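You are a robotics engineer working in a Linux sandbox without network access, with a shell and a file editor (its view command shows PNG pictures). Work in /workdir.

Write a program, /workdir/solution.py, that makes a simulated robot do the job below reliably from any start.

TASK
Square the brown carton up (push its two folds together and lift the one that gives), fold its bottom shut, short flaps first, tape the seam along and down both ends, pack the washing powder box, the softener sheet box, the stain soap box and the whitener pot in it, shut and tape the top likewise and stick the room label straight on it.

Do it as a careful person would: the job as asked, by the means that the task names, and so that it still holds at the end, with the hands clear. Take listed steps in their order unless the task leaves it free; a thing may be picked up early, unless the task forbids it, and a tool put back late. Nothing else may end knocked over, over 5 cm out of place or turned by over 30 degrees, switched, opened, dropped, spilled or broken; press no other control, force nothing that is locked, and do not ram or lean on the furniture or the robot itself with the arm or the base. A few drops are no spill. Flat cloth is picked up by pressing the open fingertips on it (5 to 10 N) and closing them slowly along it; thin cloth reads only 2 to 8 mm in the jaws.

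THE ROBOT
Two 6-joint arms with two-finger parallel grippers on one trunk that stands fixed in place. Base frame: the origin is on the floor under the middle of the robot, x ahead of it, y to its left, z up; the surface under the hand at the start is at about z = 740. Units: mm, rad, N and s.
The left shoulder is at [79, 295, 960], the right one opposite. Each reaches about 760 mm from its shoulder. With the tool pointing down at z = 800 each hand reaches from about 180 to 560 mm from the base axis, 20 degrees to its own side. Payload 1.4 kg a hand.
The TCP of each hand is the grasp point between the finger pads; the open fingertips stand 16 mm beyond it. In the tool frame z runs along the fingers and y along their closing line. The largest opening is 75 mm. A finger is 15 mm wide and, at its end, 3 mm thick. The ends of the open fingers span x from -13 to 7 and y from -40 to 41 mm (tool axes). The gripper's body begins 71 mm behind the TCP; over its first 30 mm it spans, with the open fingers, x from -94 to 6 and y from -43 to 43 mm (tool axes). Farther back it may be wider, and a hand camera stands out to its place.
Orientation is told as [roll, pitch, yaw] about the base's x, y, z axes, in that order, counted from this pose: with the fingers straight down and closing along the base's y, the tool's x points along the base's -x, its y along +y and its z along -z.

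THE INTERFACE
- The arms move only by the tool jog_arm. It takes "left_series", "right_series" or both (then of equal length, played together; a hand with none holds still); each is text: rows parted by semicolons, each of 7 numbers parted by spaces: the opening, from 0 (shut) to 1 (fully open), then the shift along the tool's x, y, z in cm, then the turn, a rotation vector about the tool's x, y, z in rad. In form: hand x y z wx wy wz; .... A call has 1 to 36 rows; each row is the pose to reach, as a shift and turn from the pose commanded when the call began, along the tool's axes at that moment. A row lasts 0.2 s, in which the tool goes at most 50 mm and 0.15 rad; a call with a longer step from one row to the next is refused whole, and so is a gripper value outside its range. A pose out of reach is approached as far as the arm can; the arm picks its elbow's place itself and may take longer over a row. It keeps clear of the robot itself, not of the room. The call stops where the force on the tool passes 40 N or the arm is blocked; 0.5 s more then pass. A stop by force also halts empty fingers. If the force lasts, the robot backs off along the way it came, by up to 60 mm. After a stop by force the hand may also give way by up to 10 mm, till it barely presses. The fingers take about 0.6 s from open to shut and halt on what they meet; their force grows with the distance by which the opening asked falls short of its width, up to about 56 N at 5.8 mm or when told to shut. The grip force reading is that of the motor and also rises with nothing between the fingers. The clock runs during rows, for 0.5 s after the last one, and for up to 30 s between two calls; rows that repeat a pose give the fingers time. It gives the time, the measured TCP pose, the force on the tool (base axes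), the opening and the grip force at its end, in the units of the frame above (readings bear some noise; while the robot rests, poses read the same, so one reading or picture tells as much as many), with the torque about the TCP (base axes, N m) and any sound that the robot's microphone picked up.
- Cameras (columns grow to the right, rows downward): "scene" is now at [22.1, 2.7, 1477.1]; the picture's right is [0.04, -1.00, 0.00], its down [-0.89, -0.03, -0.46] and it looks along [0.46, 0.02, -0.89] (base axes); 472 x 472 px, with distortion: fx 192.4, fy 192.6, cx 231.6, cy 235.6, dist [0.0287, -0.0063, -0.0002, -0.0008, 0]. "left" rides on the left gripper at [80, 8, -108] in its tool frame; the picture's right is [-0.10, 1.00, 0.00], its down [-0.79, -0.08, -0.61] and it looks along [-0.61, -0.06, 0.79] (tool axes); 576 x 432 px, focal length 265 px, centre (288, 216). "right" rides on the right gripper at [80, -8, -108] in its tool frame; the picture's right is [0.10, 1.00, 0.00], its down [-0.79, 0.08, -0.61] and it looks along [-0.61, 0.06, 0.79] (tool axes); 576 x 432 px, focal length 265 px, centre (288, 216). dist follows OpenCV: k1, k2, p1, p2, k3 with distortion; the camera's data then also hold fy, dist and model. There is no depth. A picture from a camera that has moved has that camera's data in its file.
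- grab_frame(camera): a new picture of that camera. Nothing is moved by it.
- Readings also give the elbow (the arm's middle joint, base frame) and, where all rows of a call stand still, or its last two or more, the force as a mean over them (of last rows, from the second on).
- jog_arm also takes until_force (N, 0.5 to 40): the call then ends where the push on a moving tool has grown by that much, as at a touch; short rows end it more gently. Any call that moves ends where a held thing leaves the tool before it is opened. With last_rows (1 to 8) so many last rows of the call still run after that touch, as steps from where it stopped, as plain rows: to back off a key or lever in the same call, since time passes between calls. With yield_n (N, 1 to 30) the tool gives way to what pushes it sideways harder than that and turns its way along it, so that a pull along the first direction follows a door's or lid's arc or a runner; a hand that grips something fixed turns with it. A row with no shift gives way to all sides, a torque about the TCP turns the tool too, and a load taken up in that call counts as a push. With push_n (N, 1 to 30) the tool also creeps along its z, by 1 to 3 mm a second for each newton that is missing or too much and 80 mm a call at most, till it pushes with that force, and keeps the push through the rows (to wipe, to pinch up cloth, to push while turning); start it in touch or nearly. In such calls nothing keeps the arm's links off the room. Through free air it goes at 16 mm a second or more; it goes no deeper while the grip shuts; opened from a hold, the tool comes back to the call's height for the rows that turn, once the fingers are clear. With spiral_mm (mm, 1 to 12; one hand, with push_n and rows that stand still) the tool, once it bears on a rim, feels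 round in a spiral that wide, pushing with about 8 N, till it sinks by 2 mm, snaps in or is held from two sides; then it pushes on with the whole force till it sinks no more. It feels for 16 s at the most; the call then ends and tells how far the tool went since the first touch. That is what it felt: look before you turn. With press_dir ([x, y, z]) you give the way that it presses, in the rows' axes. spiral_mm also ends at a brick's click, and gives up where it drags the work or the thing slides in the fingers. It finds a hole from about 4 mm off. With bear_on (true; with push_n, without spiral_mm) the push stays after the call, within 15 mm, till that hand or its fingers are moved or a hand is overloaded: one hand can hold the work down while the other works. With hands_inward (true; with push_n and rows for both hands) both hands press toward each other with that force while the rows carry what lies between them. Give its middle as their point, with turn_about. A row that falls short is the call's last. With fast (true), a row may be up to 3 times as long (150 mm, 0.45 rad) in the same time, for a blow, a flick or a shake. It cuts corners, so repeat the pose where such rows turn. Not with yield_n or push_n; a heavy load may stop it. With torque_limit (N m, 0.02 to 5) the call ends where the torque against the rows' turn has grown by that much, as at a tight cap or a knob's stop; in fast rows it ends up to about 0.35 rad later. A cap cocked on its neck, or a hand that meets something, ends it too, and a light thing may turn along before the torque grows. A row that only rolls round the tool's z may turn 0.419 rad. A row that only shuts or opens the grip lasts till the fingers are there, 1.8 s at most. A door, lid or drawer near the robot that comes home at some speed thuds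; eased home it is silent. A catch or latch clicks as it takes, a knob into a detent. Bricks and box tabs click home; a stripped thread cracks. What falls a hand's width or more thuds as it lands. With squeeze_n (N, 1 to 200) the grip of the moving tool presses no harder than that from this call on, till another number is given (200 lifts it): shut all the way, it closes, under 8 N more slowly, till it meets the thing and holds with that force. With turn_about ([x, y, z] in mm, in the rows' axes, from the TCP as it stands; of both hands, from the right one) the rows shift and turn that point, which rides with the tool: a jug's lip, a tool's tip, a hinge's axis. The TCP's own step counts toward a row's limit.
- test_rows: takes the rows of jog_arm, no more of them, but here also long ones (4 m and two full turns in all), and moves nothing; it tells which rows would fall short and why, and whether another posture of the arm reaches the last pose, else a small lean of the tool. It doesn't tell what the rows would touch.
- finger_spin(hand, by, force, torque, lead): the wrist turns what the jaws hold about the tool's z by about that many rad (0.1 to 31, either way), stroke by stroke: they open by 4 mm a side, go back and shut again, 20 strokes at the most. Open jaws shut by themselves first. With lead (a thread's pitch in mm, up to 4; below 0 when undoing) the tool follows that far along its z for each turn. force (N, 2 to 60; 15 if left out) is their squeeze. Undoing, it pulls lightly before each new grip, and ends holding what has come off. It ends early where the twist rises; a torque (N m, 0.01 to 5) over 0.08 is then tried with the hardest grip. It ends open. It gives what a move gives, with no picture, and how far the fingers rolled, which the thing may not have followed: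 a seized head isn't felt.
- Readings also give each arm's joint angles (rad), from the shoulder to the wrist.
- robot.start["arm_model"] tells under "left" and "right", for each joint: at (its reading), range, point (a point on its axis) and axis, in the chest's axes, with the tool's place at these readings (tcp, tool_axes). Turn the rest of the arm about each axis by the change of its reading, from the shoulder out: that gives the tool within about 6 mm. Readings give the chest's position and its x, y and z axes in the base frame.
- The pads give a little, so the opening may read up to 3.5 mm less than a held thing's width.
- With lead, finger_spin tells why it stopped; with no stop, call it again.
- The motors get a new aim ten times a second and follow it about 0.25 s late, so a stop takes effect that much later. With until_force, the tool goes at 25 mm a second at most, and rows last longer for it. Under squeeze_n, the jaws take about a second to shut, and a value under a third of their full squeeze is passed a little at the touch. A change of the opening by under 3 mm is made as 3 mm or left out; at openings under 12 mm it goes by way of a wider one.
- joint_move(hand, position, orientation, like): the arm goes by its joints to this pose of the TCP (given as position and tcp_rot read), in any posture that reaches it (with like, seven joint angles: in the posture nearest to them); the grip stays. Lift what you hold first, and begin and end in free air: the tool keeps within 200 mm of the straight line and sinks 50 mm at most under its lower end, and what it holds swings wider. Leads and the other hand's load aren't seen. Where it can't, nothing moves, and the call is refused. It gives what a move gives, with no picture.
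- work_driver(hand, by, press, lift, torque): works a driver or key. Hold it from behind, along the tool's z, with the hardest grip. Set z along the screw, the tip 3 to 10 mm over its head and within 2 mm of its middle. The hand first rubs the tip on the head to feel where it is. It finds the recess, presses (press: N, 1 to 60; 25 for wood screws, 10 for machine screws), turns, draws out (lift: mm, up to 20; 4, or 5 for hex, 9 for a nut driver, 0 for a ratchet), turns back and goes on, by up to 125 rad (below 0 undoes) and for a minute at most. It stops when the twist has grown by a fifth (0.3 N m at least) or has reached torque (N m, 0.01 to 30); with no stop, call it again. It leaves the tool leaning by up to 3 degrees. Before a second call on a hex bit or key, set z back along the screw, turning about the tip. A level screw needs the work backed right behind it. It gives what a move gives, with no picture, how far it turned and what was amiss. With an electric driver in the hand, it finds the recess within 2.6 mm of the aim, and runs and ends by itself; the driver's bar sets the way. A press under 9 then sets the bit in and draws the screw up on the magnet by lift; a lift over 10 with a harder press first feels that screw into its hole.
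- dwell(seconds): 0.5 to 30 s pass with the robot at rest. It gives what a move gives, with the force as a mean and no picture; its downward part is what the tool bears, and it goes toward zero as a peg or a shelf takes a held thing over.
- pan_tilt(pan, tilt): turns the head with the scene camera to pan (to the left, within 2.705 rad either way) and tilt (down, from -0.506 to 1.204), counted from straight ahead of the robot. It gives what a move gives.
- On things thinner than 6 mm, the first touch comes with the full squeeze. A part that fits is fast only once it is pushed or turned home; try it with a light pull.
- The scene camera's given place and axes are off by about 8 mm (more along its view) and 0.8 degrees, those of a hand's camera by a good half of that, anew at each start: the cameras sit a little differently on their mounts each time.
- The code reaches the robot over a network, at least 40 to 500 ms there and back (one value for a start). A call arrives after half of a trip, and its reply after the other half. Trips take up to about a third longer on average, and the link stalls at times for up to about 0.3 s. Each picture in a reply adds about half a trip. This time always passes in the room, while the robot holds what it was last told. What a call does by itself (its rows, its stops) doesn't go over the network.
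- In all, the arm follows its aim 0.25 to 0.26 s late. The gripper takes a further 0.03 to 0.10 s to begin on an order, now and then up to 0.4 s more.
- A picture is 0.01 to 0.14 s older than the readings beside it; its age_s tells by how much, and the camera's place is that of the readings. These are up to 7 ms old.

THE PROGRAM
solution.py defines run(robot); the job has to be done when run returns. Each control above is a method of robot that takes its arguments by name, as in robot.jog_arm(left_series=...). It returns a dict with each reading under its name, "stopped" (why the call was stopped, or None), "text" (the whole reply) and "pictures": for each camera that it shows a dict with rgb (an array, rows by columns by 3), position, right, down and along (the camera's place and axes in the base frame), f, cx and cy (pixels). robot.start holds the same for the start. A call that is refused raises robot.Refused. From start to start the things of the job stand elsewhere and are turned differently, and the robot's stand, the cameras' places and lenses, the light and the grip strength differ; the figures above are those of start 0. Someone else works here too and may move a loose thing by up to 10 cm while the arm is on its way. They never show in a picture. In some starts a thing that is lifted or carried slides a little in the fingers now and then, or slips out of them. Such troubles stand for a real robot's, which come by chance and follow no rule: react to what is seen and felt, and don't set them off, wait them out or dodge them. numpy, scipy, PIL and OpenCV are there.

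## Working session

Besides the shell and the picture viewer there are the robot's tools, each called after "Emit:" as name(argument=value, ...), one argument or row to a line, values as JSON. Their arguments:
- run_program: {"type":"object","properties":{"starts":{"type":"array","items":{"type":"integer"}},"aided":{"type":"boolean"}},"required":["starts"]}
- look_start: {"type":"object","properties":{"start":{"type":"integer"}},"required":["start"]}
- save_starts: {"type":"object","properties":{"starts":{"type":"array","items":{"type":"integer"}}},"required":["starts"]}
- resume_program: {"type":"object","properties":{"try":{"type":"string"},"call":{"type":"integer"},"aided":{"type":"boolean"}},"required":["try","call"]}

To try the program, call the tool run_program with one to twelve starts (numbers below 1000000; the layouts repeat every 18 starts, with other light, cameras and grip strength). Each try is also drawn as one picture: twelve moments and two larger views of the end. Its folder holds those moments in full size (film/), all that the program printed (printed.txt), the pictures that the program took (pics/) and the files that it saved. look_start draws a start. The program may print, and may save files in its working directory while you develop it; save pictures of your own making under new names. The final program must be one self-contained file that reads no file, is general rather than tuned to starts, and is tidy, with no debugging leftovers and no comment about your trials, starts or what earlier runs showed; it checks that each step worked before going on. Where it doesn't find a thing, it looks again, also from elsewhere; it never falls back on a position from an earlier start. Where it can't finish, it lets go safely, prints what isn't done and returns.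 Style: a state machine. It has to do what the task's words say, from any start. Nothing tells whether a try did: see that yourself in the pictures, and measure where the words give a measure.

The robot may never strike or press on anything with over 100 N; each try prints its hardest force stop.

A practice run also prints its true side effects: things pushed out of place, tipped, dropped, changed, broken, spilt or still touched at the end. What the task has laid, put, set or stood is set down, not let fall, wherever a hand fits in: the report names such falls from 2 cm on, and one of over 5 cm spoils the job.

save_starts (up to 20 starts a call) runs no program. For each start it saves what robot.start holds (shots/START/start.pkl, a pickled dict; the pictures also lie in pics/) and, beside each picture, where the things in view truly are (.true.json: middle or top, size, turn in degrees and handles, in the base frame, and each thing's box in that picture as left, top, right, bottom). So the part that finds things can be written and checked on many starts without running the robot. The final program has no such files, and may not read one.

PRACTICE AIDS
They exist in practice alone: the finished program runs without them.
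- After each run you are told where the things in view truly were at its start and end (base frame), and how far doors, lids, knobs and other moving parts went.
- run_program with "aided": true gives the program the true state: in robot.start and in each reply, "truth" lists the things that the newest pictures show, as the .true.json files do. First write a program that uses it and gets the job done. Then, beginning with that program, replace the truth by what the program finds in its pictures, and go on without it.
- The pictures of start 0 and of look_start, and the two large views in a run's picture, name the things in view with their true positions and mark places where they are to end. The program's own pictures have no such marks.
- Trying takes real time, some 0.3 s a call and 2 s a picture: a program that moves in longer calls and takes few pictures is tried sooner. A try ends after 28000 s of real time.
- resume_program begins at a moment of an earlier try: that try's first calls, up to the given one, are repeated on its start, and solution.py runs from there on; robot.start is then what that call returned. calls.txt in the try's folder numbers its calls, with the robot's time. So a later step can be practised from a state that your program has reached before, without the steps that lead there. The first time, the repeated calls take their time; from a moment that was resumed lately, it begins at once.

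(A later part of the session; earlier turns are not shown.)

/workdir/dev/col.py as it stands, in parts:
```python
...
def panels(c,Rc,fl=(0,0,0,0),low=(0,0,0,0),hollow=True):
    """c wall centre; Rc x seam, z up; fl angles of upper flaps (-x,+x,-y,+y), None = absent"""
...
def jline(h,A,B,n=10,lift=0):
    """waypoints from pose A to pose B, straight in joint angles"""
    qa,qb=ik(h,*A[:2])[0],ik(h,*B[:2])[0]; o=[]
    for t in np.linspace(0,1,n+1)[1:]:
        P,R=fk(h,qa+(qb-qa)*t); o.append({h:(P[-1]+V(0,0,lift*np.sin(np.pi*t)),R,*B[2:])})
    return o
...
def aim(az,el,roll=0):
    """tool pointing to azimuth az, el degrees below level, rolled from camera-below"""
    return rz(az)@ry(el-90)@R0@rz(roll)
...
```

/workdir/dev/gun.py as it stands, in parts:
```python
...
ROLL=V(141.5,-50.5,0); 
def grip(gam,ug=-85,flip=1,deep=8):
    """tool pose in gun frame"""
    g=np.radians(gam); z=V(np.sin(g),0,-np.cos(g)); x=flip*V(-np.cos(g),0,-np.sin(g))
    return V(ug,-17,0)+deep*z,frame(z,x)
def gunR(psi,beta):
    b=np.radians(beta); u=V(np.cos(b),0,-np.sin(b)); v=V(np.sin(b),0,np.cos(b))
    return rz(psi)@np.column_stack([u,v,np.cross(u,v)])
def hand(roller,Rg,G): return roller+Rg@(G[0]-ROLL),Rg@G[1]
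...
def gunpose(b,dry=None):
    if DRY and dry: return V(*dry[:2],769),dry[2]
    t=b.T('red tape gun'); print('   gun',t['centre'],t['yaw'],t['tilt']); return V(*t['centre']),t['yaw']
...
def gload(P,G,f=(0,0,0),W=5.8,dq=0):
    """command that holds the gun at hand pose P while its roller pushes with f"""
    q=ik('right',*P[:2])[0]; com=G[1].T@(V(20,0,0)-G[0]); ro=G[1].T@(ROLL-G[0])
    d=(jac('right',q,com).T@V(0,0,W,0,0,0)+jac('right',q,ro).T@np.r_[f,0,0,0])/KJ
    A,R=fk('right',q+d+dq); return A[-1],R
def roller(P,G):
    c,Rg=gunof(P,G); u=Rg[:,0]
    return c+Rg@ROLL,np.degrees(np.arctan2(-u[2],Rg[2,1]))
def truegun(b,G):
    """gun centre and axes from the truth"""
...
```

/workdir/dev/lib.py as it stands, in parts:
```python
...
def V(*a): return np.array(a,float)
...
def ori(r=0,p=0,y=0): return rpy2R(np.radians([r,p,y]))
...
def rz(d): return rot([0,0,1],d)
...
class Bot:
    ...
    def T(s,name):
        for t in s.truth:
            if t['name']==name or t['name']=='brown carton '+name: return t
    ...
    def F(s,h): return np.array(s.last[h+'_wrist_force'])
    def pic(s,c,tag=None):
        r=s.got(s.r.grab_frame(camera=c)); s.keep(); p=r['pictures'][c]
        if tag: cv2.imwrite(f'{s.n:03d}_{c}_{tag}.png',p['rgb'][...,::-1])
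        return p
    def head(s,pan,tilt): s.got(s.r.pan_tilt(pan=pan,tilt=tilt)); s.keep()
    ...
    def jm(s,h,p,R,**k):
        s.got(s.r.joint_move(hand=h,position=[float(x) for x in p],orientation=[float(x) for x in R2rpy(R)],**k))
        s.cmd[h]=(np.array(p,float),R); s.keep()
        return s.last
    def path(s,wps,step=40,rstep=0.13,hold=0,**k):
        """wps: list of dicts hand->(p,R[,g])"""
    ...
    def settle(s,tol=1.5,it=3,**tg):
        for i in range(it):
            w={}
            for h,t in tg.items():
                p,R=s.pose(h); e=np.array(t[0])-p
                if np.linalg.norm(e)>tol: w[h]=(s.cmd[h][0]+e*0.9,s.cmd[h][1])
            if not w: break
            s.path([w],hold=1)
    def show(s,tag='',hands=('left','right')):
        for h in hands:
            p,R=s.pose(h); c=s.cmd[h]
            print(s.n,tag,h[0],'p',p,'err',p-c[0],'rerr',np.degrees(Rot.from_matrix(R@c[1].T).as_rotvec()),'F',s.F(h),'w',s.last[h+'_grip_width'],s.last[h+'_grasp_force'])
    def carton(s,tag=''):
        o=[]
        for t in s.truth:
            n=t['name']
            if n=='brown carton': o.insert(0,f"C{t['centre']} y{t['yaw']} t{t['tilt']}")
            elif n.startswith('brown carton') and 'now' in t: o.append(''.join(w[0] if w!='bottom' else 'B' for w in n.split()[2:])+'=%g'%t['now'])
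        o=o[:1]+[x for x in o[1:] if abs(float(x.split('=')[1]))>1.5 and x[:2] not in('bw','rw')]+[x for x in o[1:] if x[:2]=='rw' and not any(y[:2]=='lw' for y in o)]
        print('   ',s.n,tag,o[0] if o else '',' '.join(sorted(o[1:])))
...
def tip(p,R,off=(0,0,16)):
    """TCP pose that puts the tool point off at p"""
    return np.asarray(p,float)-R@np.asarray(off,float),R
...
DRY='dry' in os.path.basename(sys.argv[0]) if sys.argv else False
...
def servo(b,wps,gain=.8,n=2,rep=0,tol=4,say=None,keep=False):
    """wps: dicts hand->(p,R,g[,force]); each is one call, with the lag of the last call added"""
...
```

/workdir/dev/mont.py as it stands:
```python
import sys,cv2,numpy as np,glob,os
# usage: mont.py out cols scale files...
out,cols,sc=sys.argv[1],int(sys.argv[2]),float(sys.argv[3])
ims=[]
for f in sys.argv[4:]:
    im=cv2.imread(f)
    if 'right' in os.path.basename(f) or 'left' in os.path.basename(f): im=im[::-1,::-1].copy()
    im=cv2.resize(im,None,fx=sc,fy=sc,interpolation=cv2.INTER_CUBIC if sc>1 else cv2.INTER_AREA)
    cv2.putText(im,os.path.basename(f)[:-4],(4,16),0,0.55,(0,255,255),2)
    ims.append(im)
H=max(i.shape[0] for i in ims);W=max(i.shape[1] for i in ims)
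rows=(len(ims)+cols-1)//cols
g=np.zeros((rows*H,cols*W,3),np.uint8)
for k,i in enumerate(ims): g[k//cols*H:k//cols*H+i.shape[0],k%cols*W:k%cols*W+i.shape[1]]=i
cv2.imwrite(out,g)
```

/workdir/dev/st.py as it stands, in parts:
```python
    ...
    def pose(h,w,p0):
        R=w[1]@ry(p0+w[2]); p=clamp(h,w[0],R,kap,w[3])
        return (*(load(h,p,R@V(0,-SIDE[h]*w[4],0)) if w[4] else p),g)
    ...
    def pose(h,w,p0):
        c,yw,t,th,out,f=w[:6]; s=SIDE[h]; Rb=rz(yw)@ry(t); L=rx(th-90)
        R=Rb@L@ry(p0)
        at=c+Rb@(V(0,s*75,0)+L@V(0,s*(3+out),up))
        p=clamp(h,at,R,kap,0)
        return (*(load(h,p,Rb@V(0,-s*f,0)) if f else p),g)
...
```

Emit:
resume_program(
  try="058_start0",
  call=174,
  aided=true,
)

```text
start 0: the program ran to its end; ended at 345 s after 13 calls; force stops 0; side effects: kit carton back bottom is still touched; kit carton front bottom is still touched; picture: runs/060_start0/film.png
truly, at the start (base frame, mm): brown carton middle [308.0, -19.0, 742.0], turned -90.0 degrees; washing powder box middle [401.0, 391.0, 760.0], turned 145.0 degrees; brown carton inside top [266.0, -19.0, 818.0], turned -90.0 degrees; softener sheet box middle [352.0, 321.0, 757.0], turned 145.0 degrees; stain soap box middle [335.0, 222.0, 757.0], turned 145.0 degrees; whitener pot middle [264.0, 271.0, 764.0], turned 145.0 degrees; room label middle [550.0, -365.0, 815.0], turned -108.0 degrees; brown carton left bottom flap middle [226.0, 17.0, 748.0], turned to 0.0 degrees (shut 90.0, open 0.0); brown carton left wall middle [308.0, 16.0, 748.0], turned to 2.0 degrees (shut 90.0, open 0.0); brown carton front bottom flap middle [222.0, -18.0, 742.0], turned to 0.0 degrees (shut 90.0, open 0.0); brown carton left top flap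 middle [391.0, 16.0, 748.0], turned to 0.0 degrees (shut 90.0, open 0.0); brown carton front top flap middle [395.0, -19.0, 742.0], turned to 0.0 degrees (shut 90.0, open 0.0); brown carton back bottom flap middle [221.0, -168.0, 751.0], turned to 0.0 degrees (shut 90.0, open 0.0); brown carton back wall middle [307.0, -169.0, 751.0], turned to 178.0 degrees (shut 90.0, open 0.0); goods tray middle [350.0, 319.0, 746.0], turned 145.0 degrees; brown carton back top flap middle [394.0, -169.0, 751.0], turned to 0.0 degrees (shut 90.0, open 0.0)
truly, at the end (base frame, mm): brown carton middle [437.0, 37.0, 864.0], turned 171.0 degrees; washing powder box middle [401.0, 391.0, 760.0], turned 145.0 degrees; softener sheet box middle [352.0, 321.0, 757.0], turned 145.0 degrees; stain soap box middle [335.0, 222.0, 757.0], turned 145.0 degrees; whitener pot middle [264.0, 271.0, 764.0], turned 145.0 degrees; room label middle [550.0, -365.0, 815.0], turned -108.0 degrees; brown carton back bottom flap middle [412.0, -77.0, 919.0], turned to 80.0 degrees (shut 90.0, open 0.0); brown carton right bottom flap middle [348.0, -28.0, 909.0], turned to 89.6 degrees (shut 90.0, open 0.0); brown carton front bottom flap middle [431.0, 0.0, 919.0], turned to 79.6 degrees (shut 90.0, open 0.0); brown carton back wall middle [405.0, -114.0, 864.0], turned to 92.6 degrees (shut 90.0, open 0.0); brown carton left bottom flap middle [494.0, -49.0, 908.0], turned to 90.0 degrees (shut 90.0, open 0.0); brown carton right wall middle [311.0, -20.0, 864.0], turned to 87.4 degrees (shut 90.0, open 0.0); brown carton right top flap middle [311.0, -20.0, 782.0], turned to 1.0 degrees (shut 90.0, open 0.0); carton leaflet middle [679.0, 12.0, 873.0], turned -93.0 degrees; label feeder middle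 [575.0, -373.0, 777.0], turned -108.0 degrees; goods tray middle [350.0, 319.0, 746.0], turned 145.0 degrees
truly, parts that move: brown carton left bottom flap turns from 90 (shut) to 0 (open) degrees: 0 at the start, 0 to 90 on the way, 90 at the end; brown carton left wall turns from 90 (shut) to 0 (open) degrees: 2 at the start, 2 to 87.4 on the way, 87.4 at the end; brown carton front bottom flap turns from 90 (shut) to 0 (open) degrees: 0 at the start, 0 to 84.2 on the way, 79.6 at the end; brown carton left top flap turns from 90 (shut) to 0 (open) degrees: 0 at the start, 0 to 0.1 on the way, 0.1 at the end; brown carton front top flap turns from 90 (shut) to 0 (open) degrees: 0 at the start, 0 to 2.9 on the way, 2.5 at the end; brown carton back bottom flap turns from 90 (shut) to 0 (open) degrees: 0 at the start, 0 to 85.8 on the way, 80 at the end; brown carton back wall turns from 90 (shut) to 0 (open) degrees: 178 at the start, 92.6 to 178 on the way, 92.6 at the end; brown carton back top flap turns from 90 (shut) to 0 (open) degrees: 0 at the start, 0 to 0 on the way, 0 at the end
    175  C[437.0, 38.0, 864.0] y171.0 t90 bBf=52.3 fBf=52.5 lBf=90 lw=87.4 rBf=88.8
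[-3.6  0.1  6.2]    176  C[437.0, 38.0, 864.0] y171.0 t90 bBf=52.3 fBf=52.5 lBf=90 lw=87.4 rBf=88.8
[-0.6 -1.1 -0.3]    177  C[437.0, 38.0, 864.0] y171.0 t90 bBf=52.3 fBf=52.5 lBf=90 lw=87.4 rBf=88.8
[-0.  -0.4  2.3]    178  C[437.0, 35.0, 864.0] y171.0 t90 bBf=57.4 fBf=54.2 lBf=90 lw=87.4 rBf=88.9
[ 0.7 -0.2 -3.2]    179  C[437.0, 37.0, 864.0] y171.0 t90 bBf=75.4 fBf=74.6 ftf=2.2 lBf=90 lw=87.4 rBf=89.3
[-0.4  1.9 -4.1]    180  C[437.0, 38.0, 864.0] y171.0 t90 bBf=83.5 fBf=82.7 ftf=2.9 lBf=90 lw=87.4 rBf=89.5
[-0.1  1.4 -6.1]    181  C[437.0, 38.0, 864.0] y171.0 t90 bBf=85.8 fBf=84.2 ftf=2.5 lBf=90 lw=87.4 rBf=89.6
181  l p [392.9 -49.3 920.1] err [ 20.7 -16.7  56.8] rerr [ -7.1 -10.8  -0.6] F [ 0.  -0.5  9.6] w 1.0 0.0
181  r p [ 259.  -480.7  917.4] err [ -7.   -0.5 -18.9] rerr [ 0.4  3.4 -0.4] F [ 1.1 -0.1 -8.3] w 21.8 55.9
  # 183 ['stopped in row 7 (right hand): the held thing left the tool; the commanded pose is now the measured one']
185  r p [ 421.4 -202.6 1182.5] err [ 4.9 -4.7 -6.8] rerr [-0.7  2.3 -1.2] F [ 5.5 -5.4  4.7] w 0.0 43.1
None
[ 466.  -214.4  990.5] (array([ 466. , -214.4,  990.5]), np.float64(66.7489700124907))
```

```bash
cd /workdir && cat > solution.py <<'E'
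import sys; sys.path.insert(0,'/workdir/dev')
from col import *
from gun import *
def run(robot):
    b=Bot(robot,res=(60,181)); Z=V(0,0,1)
    c,psi=V(421,-37.5,863),-10.5
    G=grip(15,ug=-55,flip=-1); b.gun=G
    def H(x,y,z,be): return gload(hand(c+rz(psi)@V(x,y,52+z),gunR(psi,be),G),G,W=4)
    for w in jline('right',b.cmd['right'],H(60,-170,60,70),lift=60):
        b.path([w]); t=b.T('red tape gun'); p,R=b.pose('right')
        print(b.n,p,b.last['right_grip_width'],b.F('right'),b.last['right_torque'],t and (R.T@(V(*t['centre'])-p),R.T@(V(*t['handles'][0])-p),t['tilt']))
        if b.last['right_grip_width']<10 and not DRY: print(b.last['text'][-300:]); break
    b.pic('right'); b.pic('scene')
    c1,R1=truegun(b,G); print(c1+R1@ROLL,roller(b.pose('right'),G))
E
python dev/dry.py | grep -o 'line.*\|dry ok.*\|!!.*'
```

```text
dry ok, 14 s
```

Emit:
resume_program(
  try="060_start0",
  call=181,
  aided=true,
)

```text
start 0: the program ran to its end; ended at 336 s after 4 calls; force stops 0; side effects: kit carton back bottom is still touched; kit carton front bottom is still touched; picture: runs/061_start0/film.png
truly, at the start (base frame, mm): brown carton middle [308.0, -19.0, 742.0], turned -90.0 degrees; washing powder box middle [401.0, 391.0, 760.0], turned 145.0 degrees; brown carton inside top [266.0, -19.0, 818.0], turned -90.0 degrees; softener sheet box middle [352.0, 321.0, 757.0], turned 145.0 degrees; stain soap box middle [335.0, 222.0, 757.0], turned 145.0 degrees; whitener pot middle [264.0, 271.0, 764.0], turned 145.0 degrees; room label middle [550.0, -365.0, 815.0], turned -108.0 degrees; brown carton left bottom flap middle [226.0, 17.0, 748.0], turned to 0.0 degrees (shut 90.0, open 0.0); brown carton left wall middle [308.0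, 16.0, 748.0], turned to 2.0 degrees (shut 90.0, open 0.0); brown carton front bottom flap middle [222.0, -18.0, 742.0], turned to 0.0 degrees (shut 90.0, open 0.0); brown carton left top flap middle [391.0, 16.0, 748.0], turned to 0.0 degrees (shut 90.0, open 0.0); brown carton front top flap middle [395.0, -19.0, 742.0], turned to 0.0 degrees (shut 90.0, open 0.0); brown carton back bottom flap middle [221.0, -168.0, 751.0], turned to 0.0 degrees (shut 90.0, open 0.0); brown carton back wall middle [307.0, -169.0, 751.0], turned to 178.0 degrees (shut 90.0, open 0.0); goods tray middle [350.0, 319.0, 746.0], turned 145.0 degrees; brown carton back top flap middle [394.0, -169.0, 751.0], turned to 0.0 degrees (shut 90.0, open 0.0)
truly, at the end (base frame, mm): brown carton middle [437.0, 37.0, 864.0], turned 171.0 degrees; washing powder box middle [401.0, 391.0, 760.0], turned 145.0 degrees; softener sheet box middle [352.0, 321.0, 757.0], turned 145.0 degrees; stain soap box middle [335.0, 222.0, 757.0], turned 145.0 degrees; whitener pot middle [264.0, 271.0, 764.0], turned 145.0 degrees; room label middle [550.0, -365.0, 815.0], turned -108.0 degrees; brown carton back bottom flap middle [412.0, -77.0, 918.0], turned to 80.7 degrees (shut 90.0, open 0.0); brown carton right bottom flap middle [348.0, -28.0, 909.0], turned to 89.6 degrees (shut 90.0, open 0.0); brown carton front bottom flap middle [431.0, 0.0, 919.0], turned to 80.3 degrees (shut 90.0, open 0.0); brown carton back wall middle [405.0, -114.0, 864.0], turned to 92.6 degrees (shut 90.0, open 0.0); brown carton right wall middle [311.0, -20.0, 864.0], turned to 87.4 degrees (shut 90.0, open 0.0); brown carton left wall middle [531.0, -57.0, 864.0], turned to 87.4 degrees (shut 90.0, open 0.0); brown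 carton right top flap middle [311.0, -20.0, 782.0], turned to 1.0 degrees (shut 90.0, open 0.0); brown carton front top flap middle [437.0, 35.0, 778.0], turned to 1.8 degrees (shut 90.0, open 0.0); red tape gun middle [236.0, -565.0, 789.0], turned 58.0 degrees; brown carton left top flap middle [531.0, -57.0, 782.0], turned to 0.1 degrees (shut 90.0, open 0.0)
truly, parts that move: brown carton left bottom flap turns from 90 (shut) to 0 (open) degrees: 0 at the start, 0 to 90 on the way, 90 at the end; brown carton left wall turns from 90 (shut) to 0 (open) degrees: 2 at the start, 2 to 87.4 on the way, 87.4 at the end; brown carton front bottom flap turns from 90 (shut) to 0 (open) degrees: 0 at the start, 0 to 84.2 on the way, 80.3 at the end; brown carton left top flap turns from 90 (shut) to 0 (open) degrees: 0 at the start, 0 to 0.1 on the way, 0.1 at the end; brown carton front top flap turns from 90 (shut) to 0 (open) degrees: 0 at the start, 0 to 2.9 on the way, 1.8 at the end; brown carton back bottom flap turns from 90 (shut) to 0 (open) degrees: 0 at the start, 0 to 85.8 on the way, 80.7 at the end; brown carton back wall turns from 90 (shut) to 0 (open) degrees: 178 at the start, 92.6 to 178 on the way, 92.6 at the end; brown carton back top flap turns from 90 (shut) to 0 (open) degrees: 0 at the start, 0 to 0 on the way, 0 at the end
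  # 182 ['stopped in row 4 (right hand): the held thing left the tool; the commanded pose is now the measured one']
183 [ 292.5 -456.6  969.6] 0.0 [-0.8 -0.4 -2.6] [-0.06, 0.09, -0.1] (array([-171. ,   11.2,  134.9]), array([-264.1,   28.2,  123. ]), 90)
int angles: [-0.948, -0.033, 0.0, 1.998, 1.122, 1.222, 1.368]
right_elbow: [67.0, -309.1, 1223.8]
right joints allow a turn about the tool's z of: [0.698, -3.665]
chest position: [-0.1, -0.1, 960.1]
chest axes: [[1.0, 0.0, 0.0001], [0.0, 1.0, 0.0], [-0.0001, 0.0, 1.0]]
head pan, tilt: [0.038, 1.096]
[ 295.7 -467.7  886.7] (array([ 447.5, -336.9,  994.9]), np.float64(-149.84783161749348))
```

```bash
cd /workdir && cat > solution.py <<'E'
import sys; sys.path.insert(0,'/workdir/dev')
from col import *
from gun import *
def run(robot):
    b=Bot(robot,res=(60,181)); Z=V(0,0,1)
    c,psi=V(421,-37.5,863),-10.5
    G=grip(15,ug=-55,flip=-1); b.gun=G
    def H(x,y,z,be): return gload(hand(c+rz(psi)@V(x,y,52+z),gunR(psi,be),G),G,W=4)
    W=jline('right',b.cmd['right'],H(60,-170,60,70),n=40,lift=60); b.pic('right')
    for w in W[:10]:
        b.path([w]); t=b.T('red tape gun'); p,R=b.pose('right')
        print(b.n,p,b.last['right_grip_width'],b.last['right_grasp_force'],b.last['right_torque'],t and (R.T@(V(*t['centre'])-p),R.T@(V(*t['handles'][0])-p),t['tilt']))
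        if b.last['right_grip_width']<10 and not DRY: return
    b.path(W[10:],hold=2)
    b.pic('right'); b.pic('scene')
    c1,R1=truegun(b,G); print(c1+R1@ROLL,roller(b.pose('right'),G),b.last['right_grip_width'])
E
python dev/dry.py | grep -o 'line.*\|dry ok.*\|!!.*'
```

```text
dry ok, 15 s
```

Emit:
resume_program(
  try="060_start0",
  call=181,
  aided=true,
)

```text
start 0: the program ran to its end; ended at 338 s after 6 calls; force stops 0; side effects: kit gun is still touched; kit carton back bottom is still touched; kit carton front bottom is still touched; picture: runs/062_start0/film.png
truly, at the start (base frame, mm): brown carton middle [308.0, -19.0, 742.0], turned -90.0 degrees; washing powder box middle [401.0, 391.0, 760.0], turned 145.0 degrees; brown carton inside top [266.0, -19.0, 818.0], turned -90.0 degrees; softener sheet box middle [352.0, 321.0, 757.0], turned 145.0 degrees; stain soap box middle [335.0, 222.0, 757.0], turned 145.0 degrees; whitener pot middle [264.0, 271.0, 764.0], turned 145.0 degrees; room label middle [550.0, -365.0, 815.0], turned -108.0 degrees; brown carton left bottom flap middle [226.0, 17.0, 748.0], turned to 0.0 degrees (shut 90.0, open 0.0); brown carton left wall middle [308.0, 16.0, 748.0], turned to 2.0 degrees (shut 90.0, open 0.0); brown carton front bottom flap middle [222.0, -18.0, 742.0], turned to 0.0 degrees (shut 90.0, open 0.0); brown carton left top flap middle [391.0, 16.0, 748.0], turned to 0.0 degrees (shut 90.0, open 0.0); brown carton front top flap middle [395.0, -19.0, 742.0], turned to 0.0 degrees (shut 90.0, open 0.0); brown carton back bottom flap middle [221.0, -168.0, 751.0], turned to 0.0 degrees (shut 90.0, open 0.0); brown carton back wall middle [307.0, -169.0, 751.0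], turned to 178.0 degrees (shut 90.0, open 0.0); goods tray middle [350.0, 319.0, 746.0], turned 145.0 degrees; brown carton back top flap middle [394.0, -169.0, 751.0], turned to 0.0 degrees (shut 90.0, open 0.0)
truly, at the end (base frame, mm): brown carton middle [437.0, 37.0, 864.0], turned 171.0 degrees; washing powder box middle [401.0, 391.0, 760.0], turned 145.0 degrees; brown carton inside top [424.0, -39.0, 906.0], turned 171.0 degrees; softener sheet box middle [352.0, 321.0, 757.0], turned 145.0 degrees; stain soap box middle [335.0, 222.0, 757.0], turned 145.0 degrees; whitener pot middle [264.0, 271.0, 764.0], turned 145.0 degrees; room label middle [550.0, -365.0, 815.0], turned -108.0 degrees; brown carton back bottom flap middle [412.0, -76.0, 918.0], turned to 80.9 degrees (shut 90.0, open 0.0); brown carton right bottom flap middle [348.0, -28.0, 909.0], turned to 89.6 degrees (shut 90.0, open 0.0); brown carton front bottom flap middle [431.0, 0.0, 918.0], turned to 80.5 degrees (shut 90.0, open 0.0); brown carton back wall middle [405.0, -114.0, 864.0], turned to 92.6 degrees (shut 90.0, open 0.0); brown carton right wall middle [311.0, -20.0, 864.0], turned to 87.4 degrees (shut 90.0, open 0.0); brown carton left bottom flap middle [494.0, -49.0, 908.0], turned to 90.0 degrees (shut 90.0, open 0.0); brown carton right top flap middle [311.0, -20.0, 782.0], turned to 1.0 degrees (shut 90.0, open 0.0); red tape gun middle [234.0, -523.0, 794.0], turned 105.0 degrees; carton leaflet middle [679.0, 12.0, 873.0], turned -93.0 degrees
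truly, parts that move: brown carton left bottom flap turns from 90 (shut) to 0 (open) degrees: 0 at the start, 0 to 90 on the way, 90 at the end; brown carton left wall turns from 90 (shut) to 0 (open) degrees: 2 at the start, 2 to 2 on the way, 2 at the end; brown carton front bottom flap turns from 90 (shut) to 0 (open) degrees: 0 at the start, 0 to 84.3 on the way, 80.5 at the end; brown carton left top flap turns from 90 (shut) to 0 (open) degrees: 0 at the start, 0 to 0 on the way, 0 at the end; brown carton front top flap turns from 90 (shut) to 0 (open) degrees: 0 at the start, 0 to 0 on the way, 0 at the end; brown carton back bottom flap turns from 90 (shut) to 0 (open) degrees: 0 at the start, 0 to 85.8 on the way, 80.9 at the end; brown carton back wall turns from 90 (shut) to 0 (open) degrees: 178 at the start, 92.6 to 178 on the way, 92.6 at the end; brown carton back top flap turns from 90 (shut) to 0 (open) degrees: 0 at the start, 0 to 0 on the way, 0 at the end
183 [ 264.1 -479.4  924.5] 21.8 55.6 [-0.34, 0.26, -0.05] (array([ 45.9, -23.3,   8.6]), array([-42.4,   1.5, -15.9]), 4)
184 [ 270.5 -475.7  933.9] 21.8 55.4 [-0.44, 0.34, -0.06] (array([ 45.6, -24.2,   8.4]), array([-43.1,  -0.3, -17. ]), 6)
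185 [ 282.  -465.6  953.2] 24.4 1.8 [-0.08, 0.11, -0.03] (array([  5.8, -23.7, 105.5]), array([-37. ,  -0.6,  22.9]), 47)
  # 186 ['stopped in row 1 (right hand): the held thing left the tool; the commanded pose is now the measured one']
187 [ 293.5 -458.5  970.1] 0.0 43.2 [-0.12, 0.07, -0.07] (array([-139.8,  -20.4,  136.9]), array([-201.9,   50.6,  143.2]), 123)
```

```bash
cd /workdir && cat > solution.py <<'E'
import sys; sys.path.insert(0,'/workdir/dev')
from col import *
from gun import *
def run(robot):
    b=Bot(robot,res=(60,181)); Z=V(0,0,1)
    c,psi=V(421,-37.5,863),-10.5
    G=grip(15,ug=-55,flip=-1); b.gun=G
    def H(x,y,z,be): return gload(hand(c+rz(psi)@V(x,y,52+z),gunR(psi,be),G),G,W=4)
    W=jline('right',b.cmd['right'],H(60,-170,60,70),n=80,lift=60); b.head(-.9,1.1); b.pic('right'); b.pic('scene')
    for i,w in enumerate(W[:12]):
        b.path([w]); t=b.T('red tape gun'); p,R=b.pose('right')
        print(b.n,p,b.last['right_grip_width'],b.last['right_grasp_force'],b.F('right'),b.last['right_torque'],t and (R.T@(V(*t['centre'])-p),t['handles'][0],t['tilt']))
        if b.last['right_grip_width']<10 and not DRY: return
        if i>=3: b.pic('right'); b.pic('scene')
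E
python dev/dry.py | grep -o 'line.*\|dry ok.*\|!!.*'
```

```text
dry ok, 10 s
```

Emit:
resume_program(
  try="060_start0",
  call=181,
  aided=true,
)

```text
start 0: the program ran to its end; ended at 342 s after 14 calls; force stops 0; side effects: kit carton back bottom is still touched; kit carton front bottom is still touched; picture: runs/063_start0/film.png
truly, at the start (base frame, mm): brown carton middle [308.0, -19.0, 742.0], turned -90.0 degrees; washing powder box middle [401.0, 391.0, 760.0], turned 145.0 degrees; brown carton inside top [266.0, -19.0, 818.0], turned -90.0 degrees; softener sheet box middle [352.0, 321.0, 757.0], turned 145.0 degrees; stain soap box middle [335.0, 222.0, 757.0], turned 145.0 degrees; whitener pot middle [264.0, 271.0, 764.0], turned 145.0 degrees; room label middle [550.0, -365.0, 815.0], turned -108.0 degrees; brown carton left bottom flap middle [226.0, 17.0, 748.0], turned to 0.0 degrees (shut 90.0, open 0.0); brown carton left wall middle [308.0, 16.0, 748.0], turned to 2.0 degrees (shut 90.0, open 0.0); brown carton front bottom flap middle [222.0, -18.0, 742.0], turned to 0.0 degrees (shut 90.0, open 0.0); brown carton left top flap middle [391.0, 16.0, 748.0], turned to 0.0 degrees (shut 90.0, open 0.0); brown carton front top flap middle [395.0, -19.0, 742.0], turned to 0.0 degrees (shut 90.0, open 0.0); brown carton back bottom flap middle [221.0, -168.0, 751.0], turned to 0.0 degrees (shut 90.0, open 0.0); brown carton back wall middle [307.0, -169.0, 751.0], turned to 178.0 degrees (shut 90.0, open 0.0); goods tray middle [350.0, 319.0, 746.0], turned 145.0 degrees; brown carton back top flap middle [394.0, -169.0, 751.0], turned to 0.0 degrees (shut 90.0, open 0.0)
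truly, at the end (base frame, mm): brown carton middle [437.0, 37.0, 864.0], turned 171.0 degrees; washing powder box middle [401.0, 391.0, 760.0], turned 145.0 degrees; brown carton inside top [424.0, -39.0, 906.0], turned 171.0 degrees; softener sheet box middle [352.0, 321.0, 757.0], turned 145.0 degrees; stain soap box middle [335.0, 222.0, 757.0], turned 145.0 degrees; whitener pot middle [264.0, 271.0, 764.0], turned 145.0 degrees; room label middle [550.0, -365.0, 815.0], turned -108.0 degrees; brown carton back bottom flap middle [411.0, -76.0, 918.0], turned to 81.0 degrees (shut 90.0, open 0.0); brown carton right bottom flap middle [348.0, -28.0, 909.0], turned to 89.6 degrees (shut 90.0, open 0.0); brown carton front bottom flap middle [431.0, 0.0, 918.0], turned to 80.7 degrees (shut 90.0, open 0.0); brown carton back wall middle [405.0, -114.0, 864.0], turned to 92.6 degrees (shut 90.0, open 0.0); brown carton right wall middle [311.0, -20.0, 864.0], turned to 87.4 degrees (shut 90.0, open 0.0); brown carton left bottom flap middle [494.0, -49.0, 908.0], turned to 90.0 degrees (shut 90.0, open 0.0); brown carton right top flap middle [311.0, -20.0, 782.0], turned to 1.0 degrees (shut 90.0, open 0.0); red tape gun middle [325.0, -536.0, 769.0], turned 79.0 degrees; carton leaflet middle [679.0, 12.0, 873.0], turned -93.0 degrees
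truly, parts that move: brown carton left bottom flap turns from 90 (shut) to 0 (open) degrees: 0 at the start, 0 to 90 on the way, 90 at the end; brown carton left wall turns from 90 (shut) to 0 (open) degrees: 2 at the start, 2 to 2 on the way, 2 at the end; brown carton front bottom flap turns from 90 (shut) to 0 (open) degrees: 0 at the start, 0 to 84.4 on the way, 80.7 at the end; brown carton left top flap turns from 90 (shut) to 0 (open) degrees: 0 at the start, 0 to 0 on the way, 0 at the end; brown carton front top flap turns from 90 (shut) to 0 (open) degrees: 0 at the start, 0 to 0 on the way, 0 at the end; brown carton back bottom flap turns from 90 (shut) to 0 (open) degrees: 0 at the start, 0 to 86 on the way, 81 at the end; brown carton back wall turns from 90 (shut) to 0 (open) degrees: 178 at the start, 92.6 to 178 on the way, 92.6 at the end; brown carton back top flap turns from 90 (shut) to 0 (open) degrees: 0 at the start, 0 to 0 on the way, 0 at the end
185 [ 261.1 -480.6  921.2] 21.8 56.1 [-1.  -0.2 -7.5] [-0.31, 0.17, -0.08] (array([ 46.2, -23.7,   8.7]), [222.0, -502.0, 928.0], 4)
186 [ 263.  -478.8  925. ] 21.8 56.4 [-0.2  0.3 -7.5] [-0.38, 0.23, -0.06] (array([ 45.9, -24.6,   9.2]), [224.0, -502.0, 932.0], 4)
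187 [ 264.9 -477.2  930.2] 21.8 56.4 [-0.9 -0.5 -9.1] [-0.41, 0.28, -0.06] (array([ 45.7, -23.7,   8.8]), [227.0, -502.0, 937.0], 5)
188 [ 267.7 -475.   935.6] 21.8 55.9 [-1.5  0.1 -9. ] [-0.44, 0.3, -0.08] (array([ 44.8, -24.8,   8.9]), [231.0, -501.0, 943.0], 6)
191 [ 277.7 -467.6  948.3] 23.8 0.1 [-1.3  0.1 -4.2] [-0.12, 0.06, -0.15] (array([  7.6, -20.4, 113.7]), [258.0, -486.0, 908.0], 50)
  # 194 ['stopped in row 1 (right hand): the held thing left the tool; the commanded pose is now the measured one']
195 [ 285.2 -462.8  958.4] 0.0 43.0 [-1.   0.7 -3.9] [-0.13, 0.07, -0.08] (array([-76.7,  66.8, 180.2]), [324.0, -631.0, 769.0], 0)
```

```bash
cd /workdir && ls runs/063_start0/pics/*.png; python dev/mont.py tmp/m.png 3 1.1 $(ls runs/063_start0/pics/*right.png | head -3) $(ls runs/063_start0/pics/*scene.png | head -3)
```

```text
runs/063_start0/pics/237_right.png
runs/063_start0/pics/238_scene.png
runs/063_start0/pics/243_right.png
runs/063_start0/pics/244_scene.png
runs/063_start0/pics/246_right.png
runs/063_start0/pics/247_scene.png
```

View /workdir/tmp/m.png

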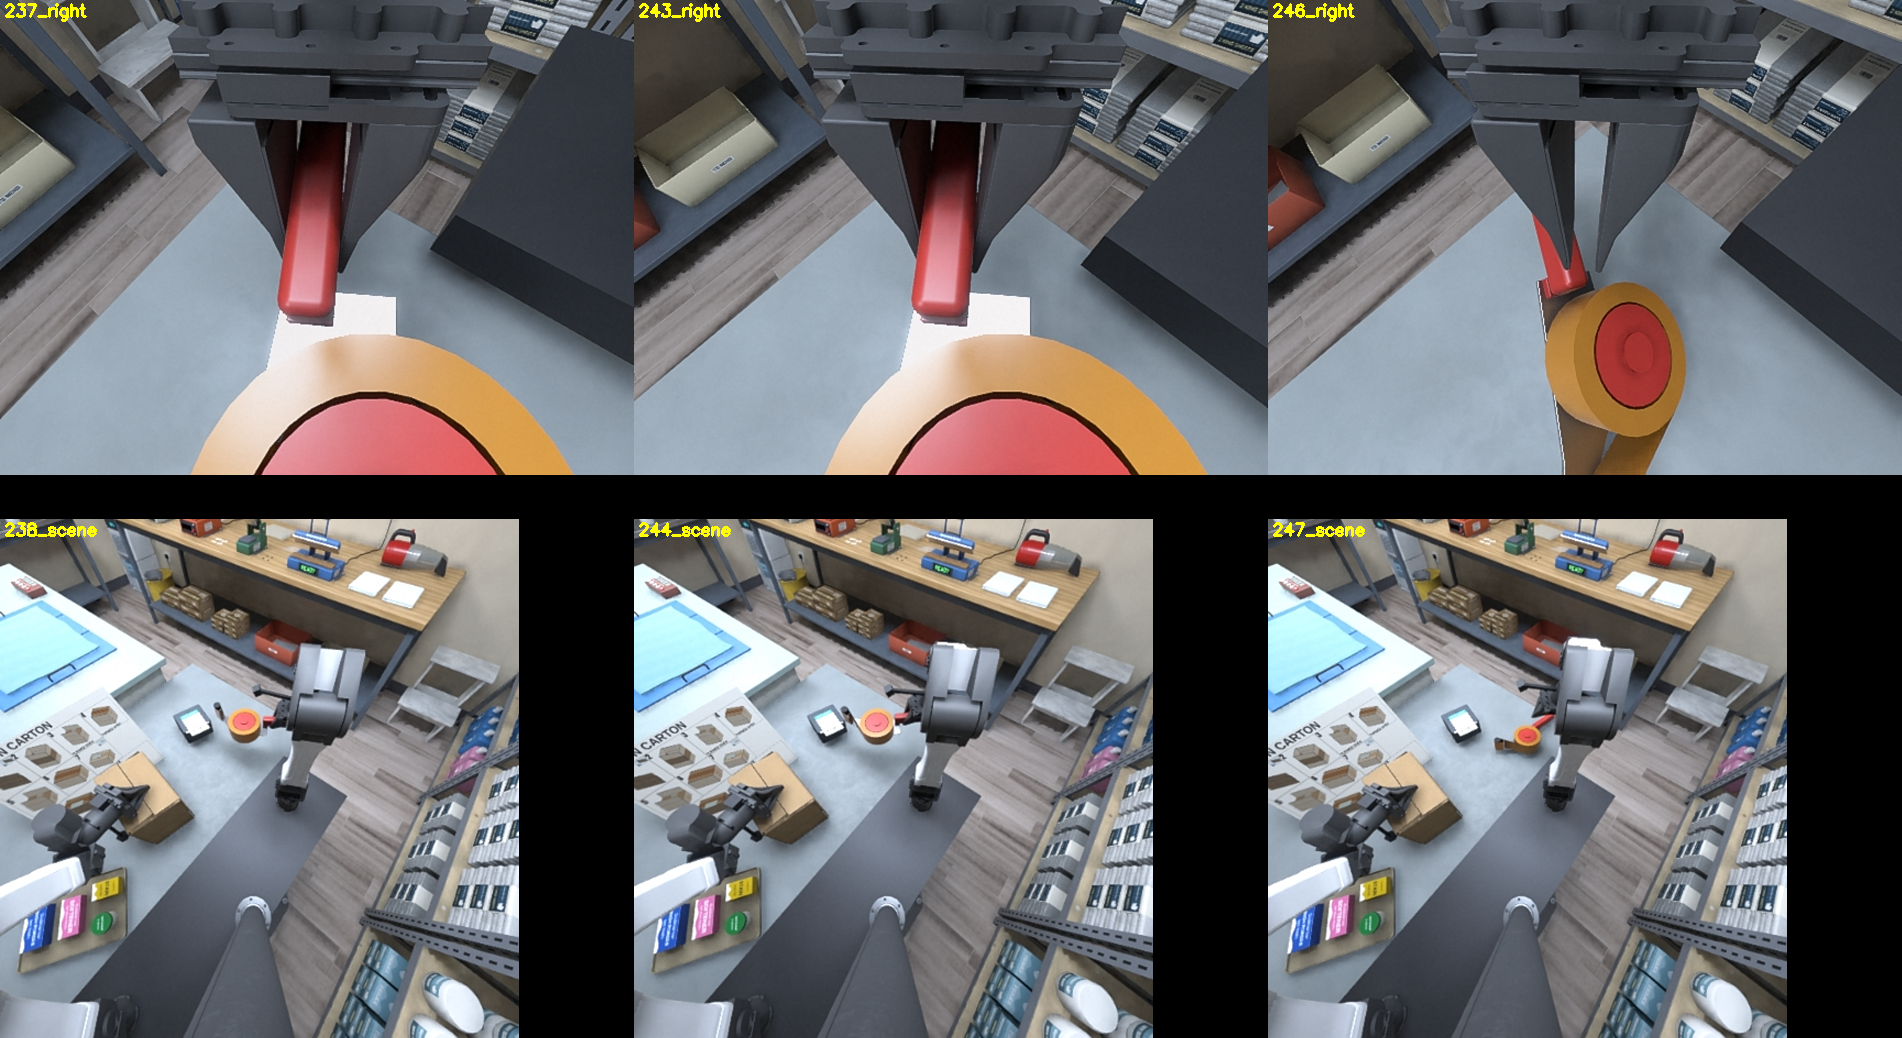

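```bash
cd /workdir
cat > solution.py <<'E'
import sys; sys.path.insert(0,'/workdir/dev')
from col import *
from gun import *
def run(robot):
    b=Bot(robot,res=(57,167)); Z=V(0,0,1)
    c,psi=V(421,-37.5,863),-10.5; b.obs=panels(c,rz(psi),(90,90,52,52))
    G=grip(15,ug=-50,flip=-1)
    def H(x,y,z,be): return gload(hand(c+rz(psi)@V(x,y,52+z),gunR(psi,be),G),G,W=4)
    for k in range(3):
        b.path([dict(right=(V(330,-230,930),ori(0,0,0),1))]); b.pic('scene')
        gc,yaw=gunpose(b,(297,-445,30)); P=(gc+rz(yaw)@G[0],rz(yaw)@G[1])
        b.jm('right',P[0]+140*Z,P[1])
        b.path([dict(right=(*P,1),step=25)],hold=1); b.settle(right=P)
        b.path([dict(right=(None,None,0))],hold=3); b.show(hands=['right']); b.gun=G
        b.path([dict(right=(P[0]+170*Z,P[1]),step=20)],hold=2)
        if b.last['right_grip_width']<10 and not DRY: continue
        b.path(jline('right',b.cmd['right'],H(60,-170,60,70),lift=60),hold=2); b.show(hands=['right'])
        if b.last['right_grip_width']>10 or DRY: break
    def L(z,w,f=0): return dict(left=(*tip(c+rz(psi)@V(-70,0,52+z),aim(psi,62,0)),w/75,V(0,0,-f)))
    b.path([{'left':(*tip(c+rz(psi)@V(-70,130,140),aim(psi,55,0)),.8)},{'left':L(70,60)['left'][:3]}]); b.carton(); b.obs=()
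    say=lambda E:(print(*E,end=''),b.carton())
    b.servo([L(45,60),L(30,56,4),L(15,44,9),L(0,38,15)],rep=1,say=say); b.show(); b.pic('right'); b.pic('scene')
    print(b.T('red tape gun')); c1,R1=truegun(b,G); print(c1+R1@ROLL,roller(b.pose('right'),G))
E
python dev/dry.py | grep -o 'line.*\|dry ok.*\|!!.*'
```

```text
line [13] r ik 0.49 obs 99@0/7 room -13
line [14] r ik 0.49 obs 99@0/4 room -13
line [15] r ik 0.48 obs 99@0/11 room -13; gun 11
dry ok, 30 s
```

Emit:
resume_program(
  try="057_start0",
  call=167,
  aided=true,
)

```text
start 0: the program crashed; ended at 327 s after 2 calls; force stops 0; side effects: none; picture: runs/064_start0/film.png
truly, at the start (base frame, mm): brown carton middle [308.0, -19.0, 742.0], turned -90.0 degrees; washing powder box middle [401.0, 391.0, 760.0], turned 145.0 degrees; brown carton inside top [266.0, -19.0, 818.0], turned -90.0 degrees; softener sheet box middle [352.0, 321.0, 757.0], turned 145.0 degrees; stain soap box middle [335.0, 222.0, 757.0], turned 145.0 degrees; whitener pot middle [264.0, 271.0, 764.0], turned 145.0 degrees; room label middle [550.0, -365.0, 815.0], turned -108.0 degrees; brown carton left bottom flap middle [226.0, 17.0, 748.0], turned to 0.0 degrees (shut 90.0, open 0.0); brown carton left wall middle [308.0, 16.0, 748.0], turned to 2.0 degrees (shut 90.0, open 0.0); brown carton front bottom flap middle [222.0, -18.0, 742.0], turned to 0.0 degrees (shut 90.0, open 0.0); brown carton left top flap middle [391.0, 16.0, 748.0], turned to 0.0 degrees (shut 90.0, open 0.0); brown carton front top flap middle [395.0, -19.0, 742.0], turned to 0.0 degrees (shut 90.0, open 0.0); brown carton back bottom flap middle [221.0, -168.0, 751.0], turned to 0.0 degrees (shut 90.0, open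 0.0); brown carton back wall middle [307.0, -169.0, 751.0], turned to 178.0 degrees (shut 90.0, open 0.0); goods tray middle [350.0, 319.0, 746.0], turned 145.0 degrees; brown carton back top flap middle [394.0, -169.0, 751.0], turned to 0.0 degrees (shut 90.0, open 0.0)
truly, at the end (base frame, mm): brown carton middle [437.0, 38.0, 864.0], turned 171.0 degrees; washing powder box middle [401.0, 391.0, 760.0], turned 145.0 degrees; brown carton inside top [425.0, -38.0, 906.0], turned 171.0 degrees; softener sheet box middle [352.0, 321.0, 757.0], turned 145.0 degrees; stain soap box middle [335.0, 222.0, 757.0], turned 145.0 degrees; whitener pot middle [264.0, 271.0, 764.0], turned 145.0 degrees; room label middle [550.0, -365.0, 815.0], turned -108.0 degrees; brown carton front bottom flap middle [432.0, 8.0, 935.0], turned to 52.5 degrees (shut 90.0, open 0.0); brown carton back bottom flap middle [410.0, -83.0, 935.0], turned to 52.3 degrees (shut 90.0, open 0.0); brown carton back wall middle [405.0, -113.0, 864.0], turned to 92.6 degrees (shut 90.0, open 0.0); brown carton left bottom flap middle [494.0, -48.0, 908.0], turned to 90.0 degrees (shut 90.0, open 0.0); brown carton right bottom flap middle [348.0, -27.0, 909.0], turned to 88.8 degrees (shut 90.0, open 0.0); brown carton front top flap middle [437.0, 37.0, 778.0], turned to 0.8 degrees (shut 90.0, open 0.0); brown carton left wall middle [532.0, -56.0, 864.0], turned to 87.4 degrees (shut 90.0, open 0.0); brown carton right wall middle [311.0, -19.0, 864.0], turned to 87.4 degrees (shut 90.0, open 0.0); brown carton back top flap middle [405.0, -113.0, 778.0], turned to 0.1 degrees (shut 90.0, open 0.0)
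truly, parts that move: brown carton left bottom flap turns from 90 (shut) to 0 (open) degrees: 0 at the start, 0 to 90 on the way, 90 at the end; brown carton left wall turns from 90 (shut) to 0 (open) degrees: 2 at the start, 2 to 87.4 on the way, 87.4 at the end; brown carton front bottom flap turns from 90 (shut) to 0 (open) degrees: 0 at the start, 0 to 52.5 on the way, 52.5 at the end; brown carton left top flap turns from 90 (shut) to 0 (open) degrees: 0 at the start, 0 to 0.1 on the way, 0.1 at the end; brown carton front top flap turns from 90 (shut) to 0 (open) degrees: 0 at the start, 0 to 0.8 on the way, 0.8 at the end; brown carton back bottom flap turns from 90 (shut) to 0 (open) degrees: 0 at the start, 0 to 52.3 on the way, 52.3 at the end; brown carton back wall turns from 90 (shut) to 0 (open) degrees: 178 at the start, 92.6 to 178 on the way, 92.6 at the end; brown carton back top flap turns from 90 (shut) to 0 (open) degrees: 0 at the start, 0 to 0.1 on the way, 0.1 at the end
  # 168 ['heard: thud']
Traceback (most recent call last):
  File "solution.py", line 11, in run
    gc,yaw=gunpose(b,(297,-445,30)); P=(gc+rz(yaw)@G[0],rz(yaw)@G[1])
           ~~~~~~~^^^^^^^^^^^^^^^^^
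  File "/workdir/dev/gun.py", line 24, in gunpose
    t=b.T('red tape gun'); print('   gun',t['centre'],t['yaw'],t['tilt']); return V(*t['centre']),t['yaw']
                                          ~^^^^^^^^^^
TypeError: 'NoneType' object is not subscriptable
```

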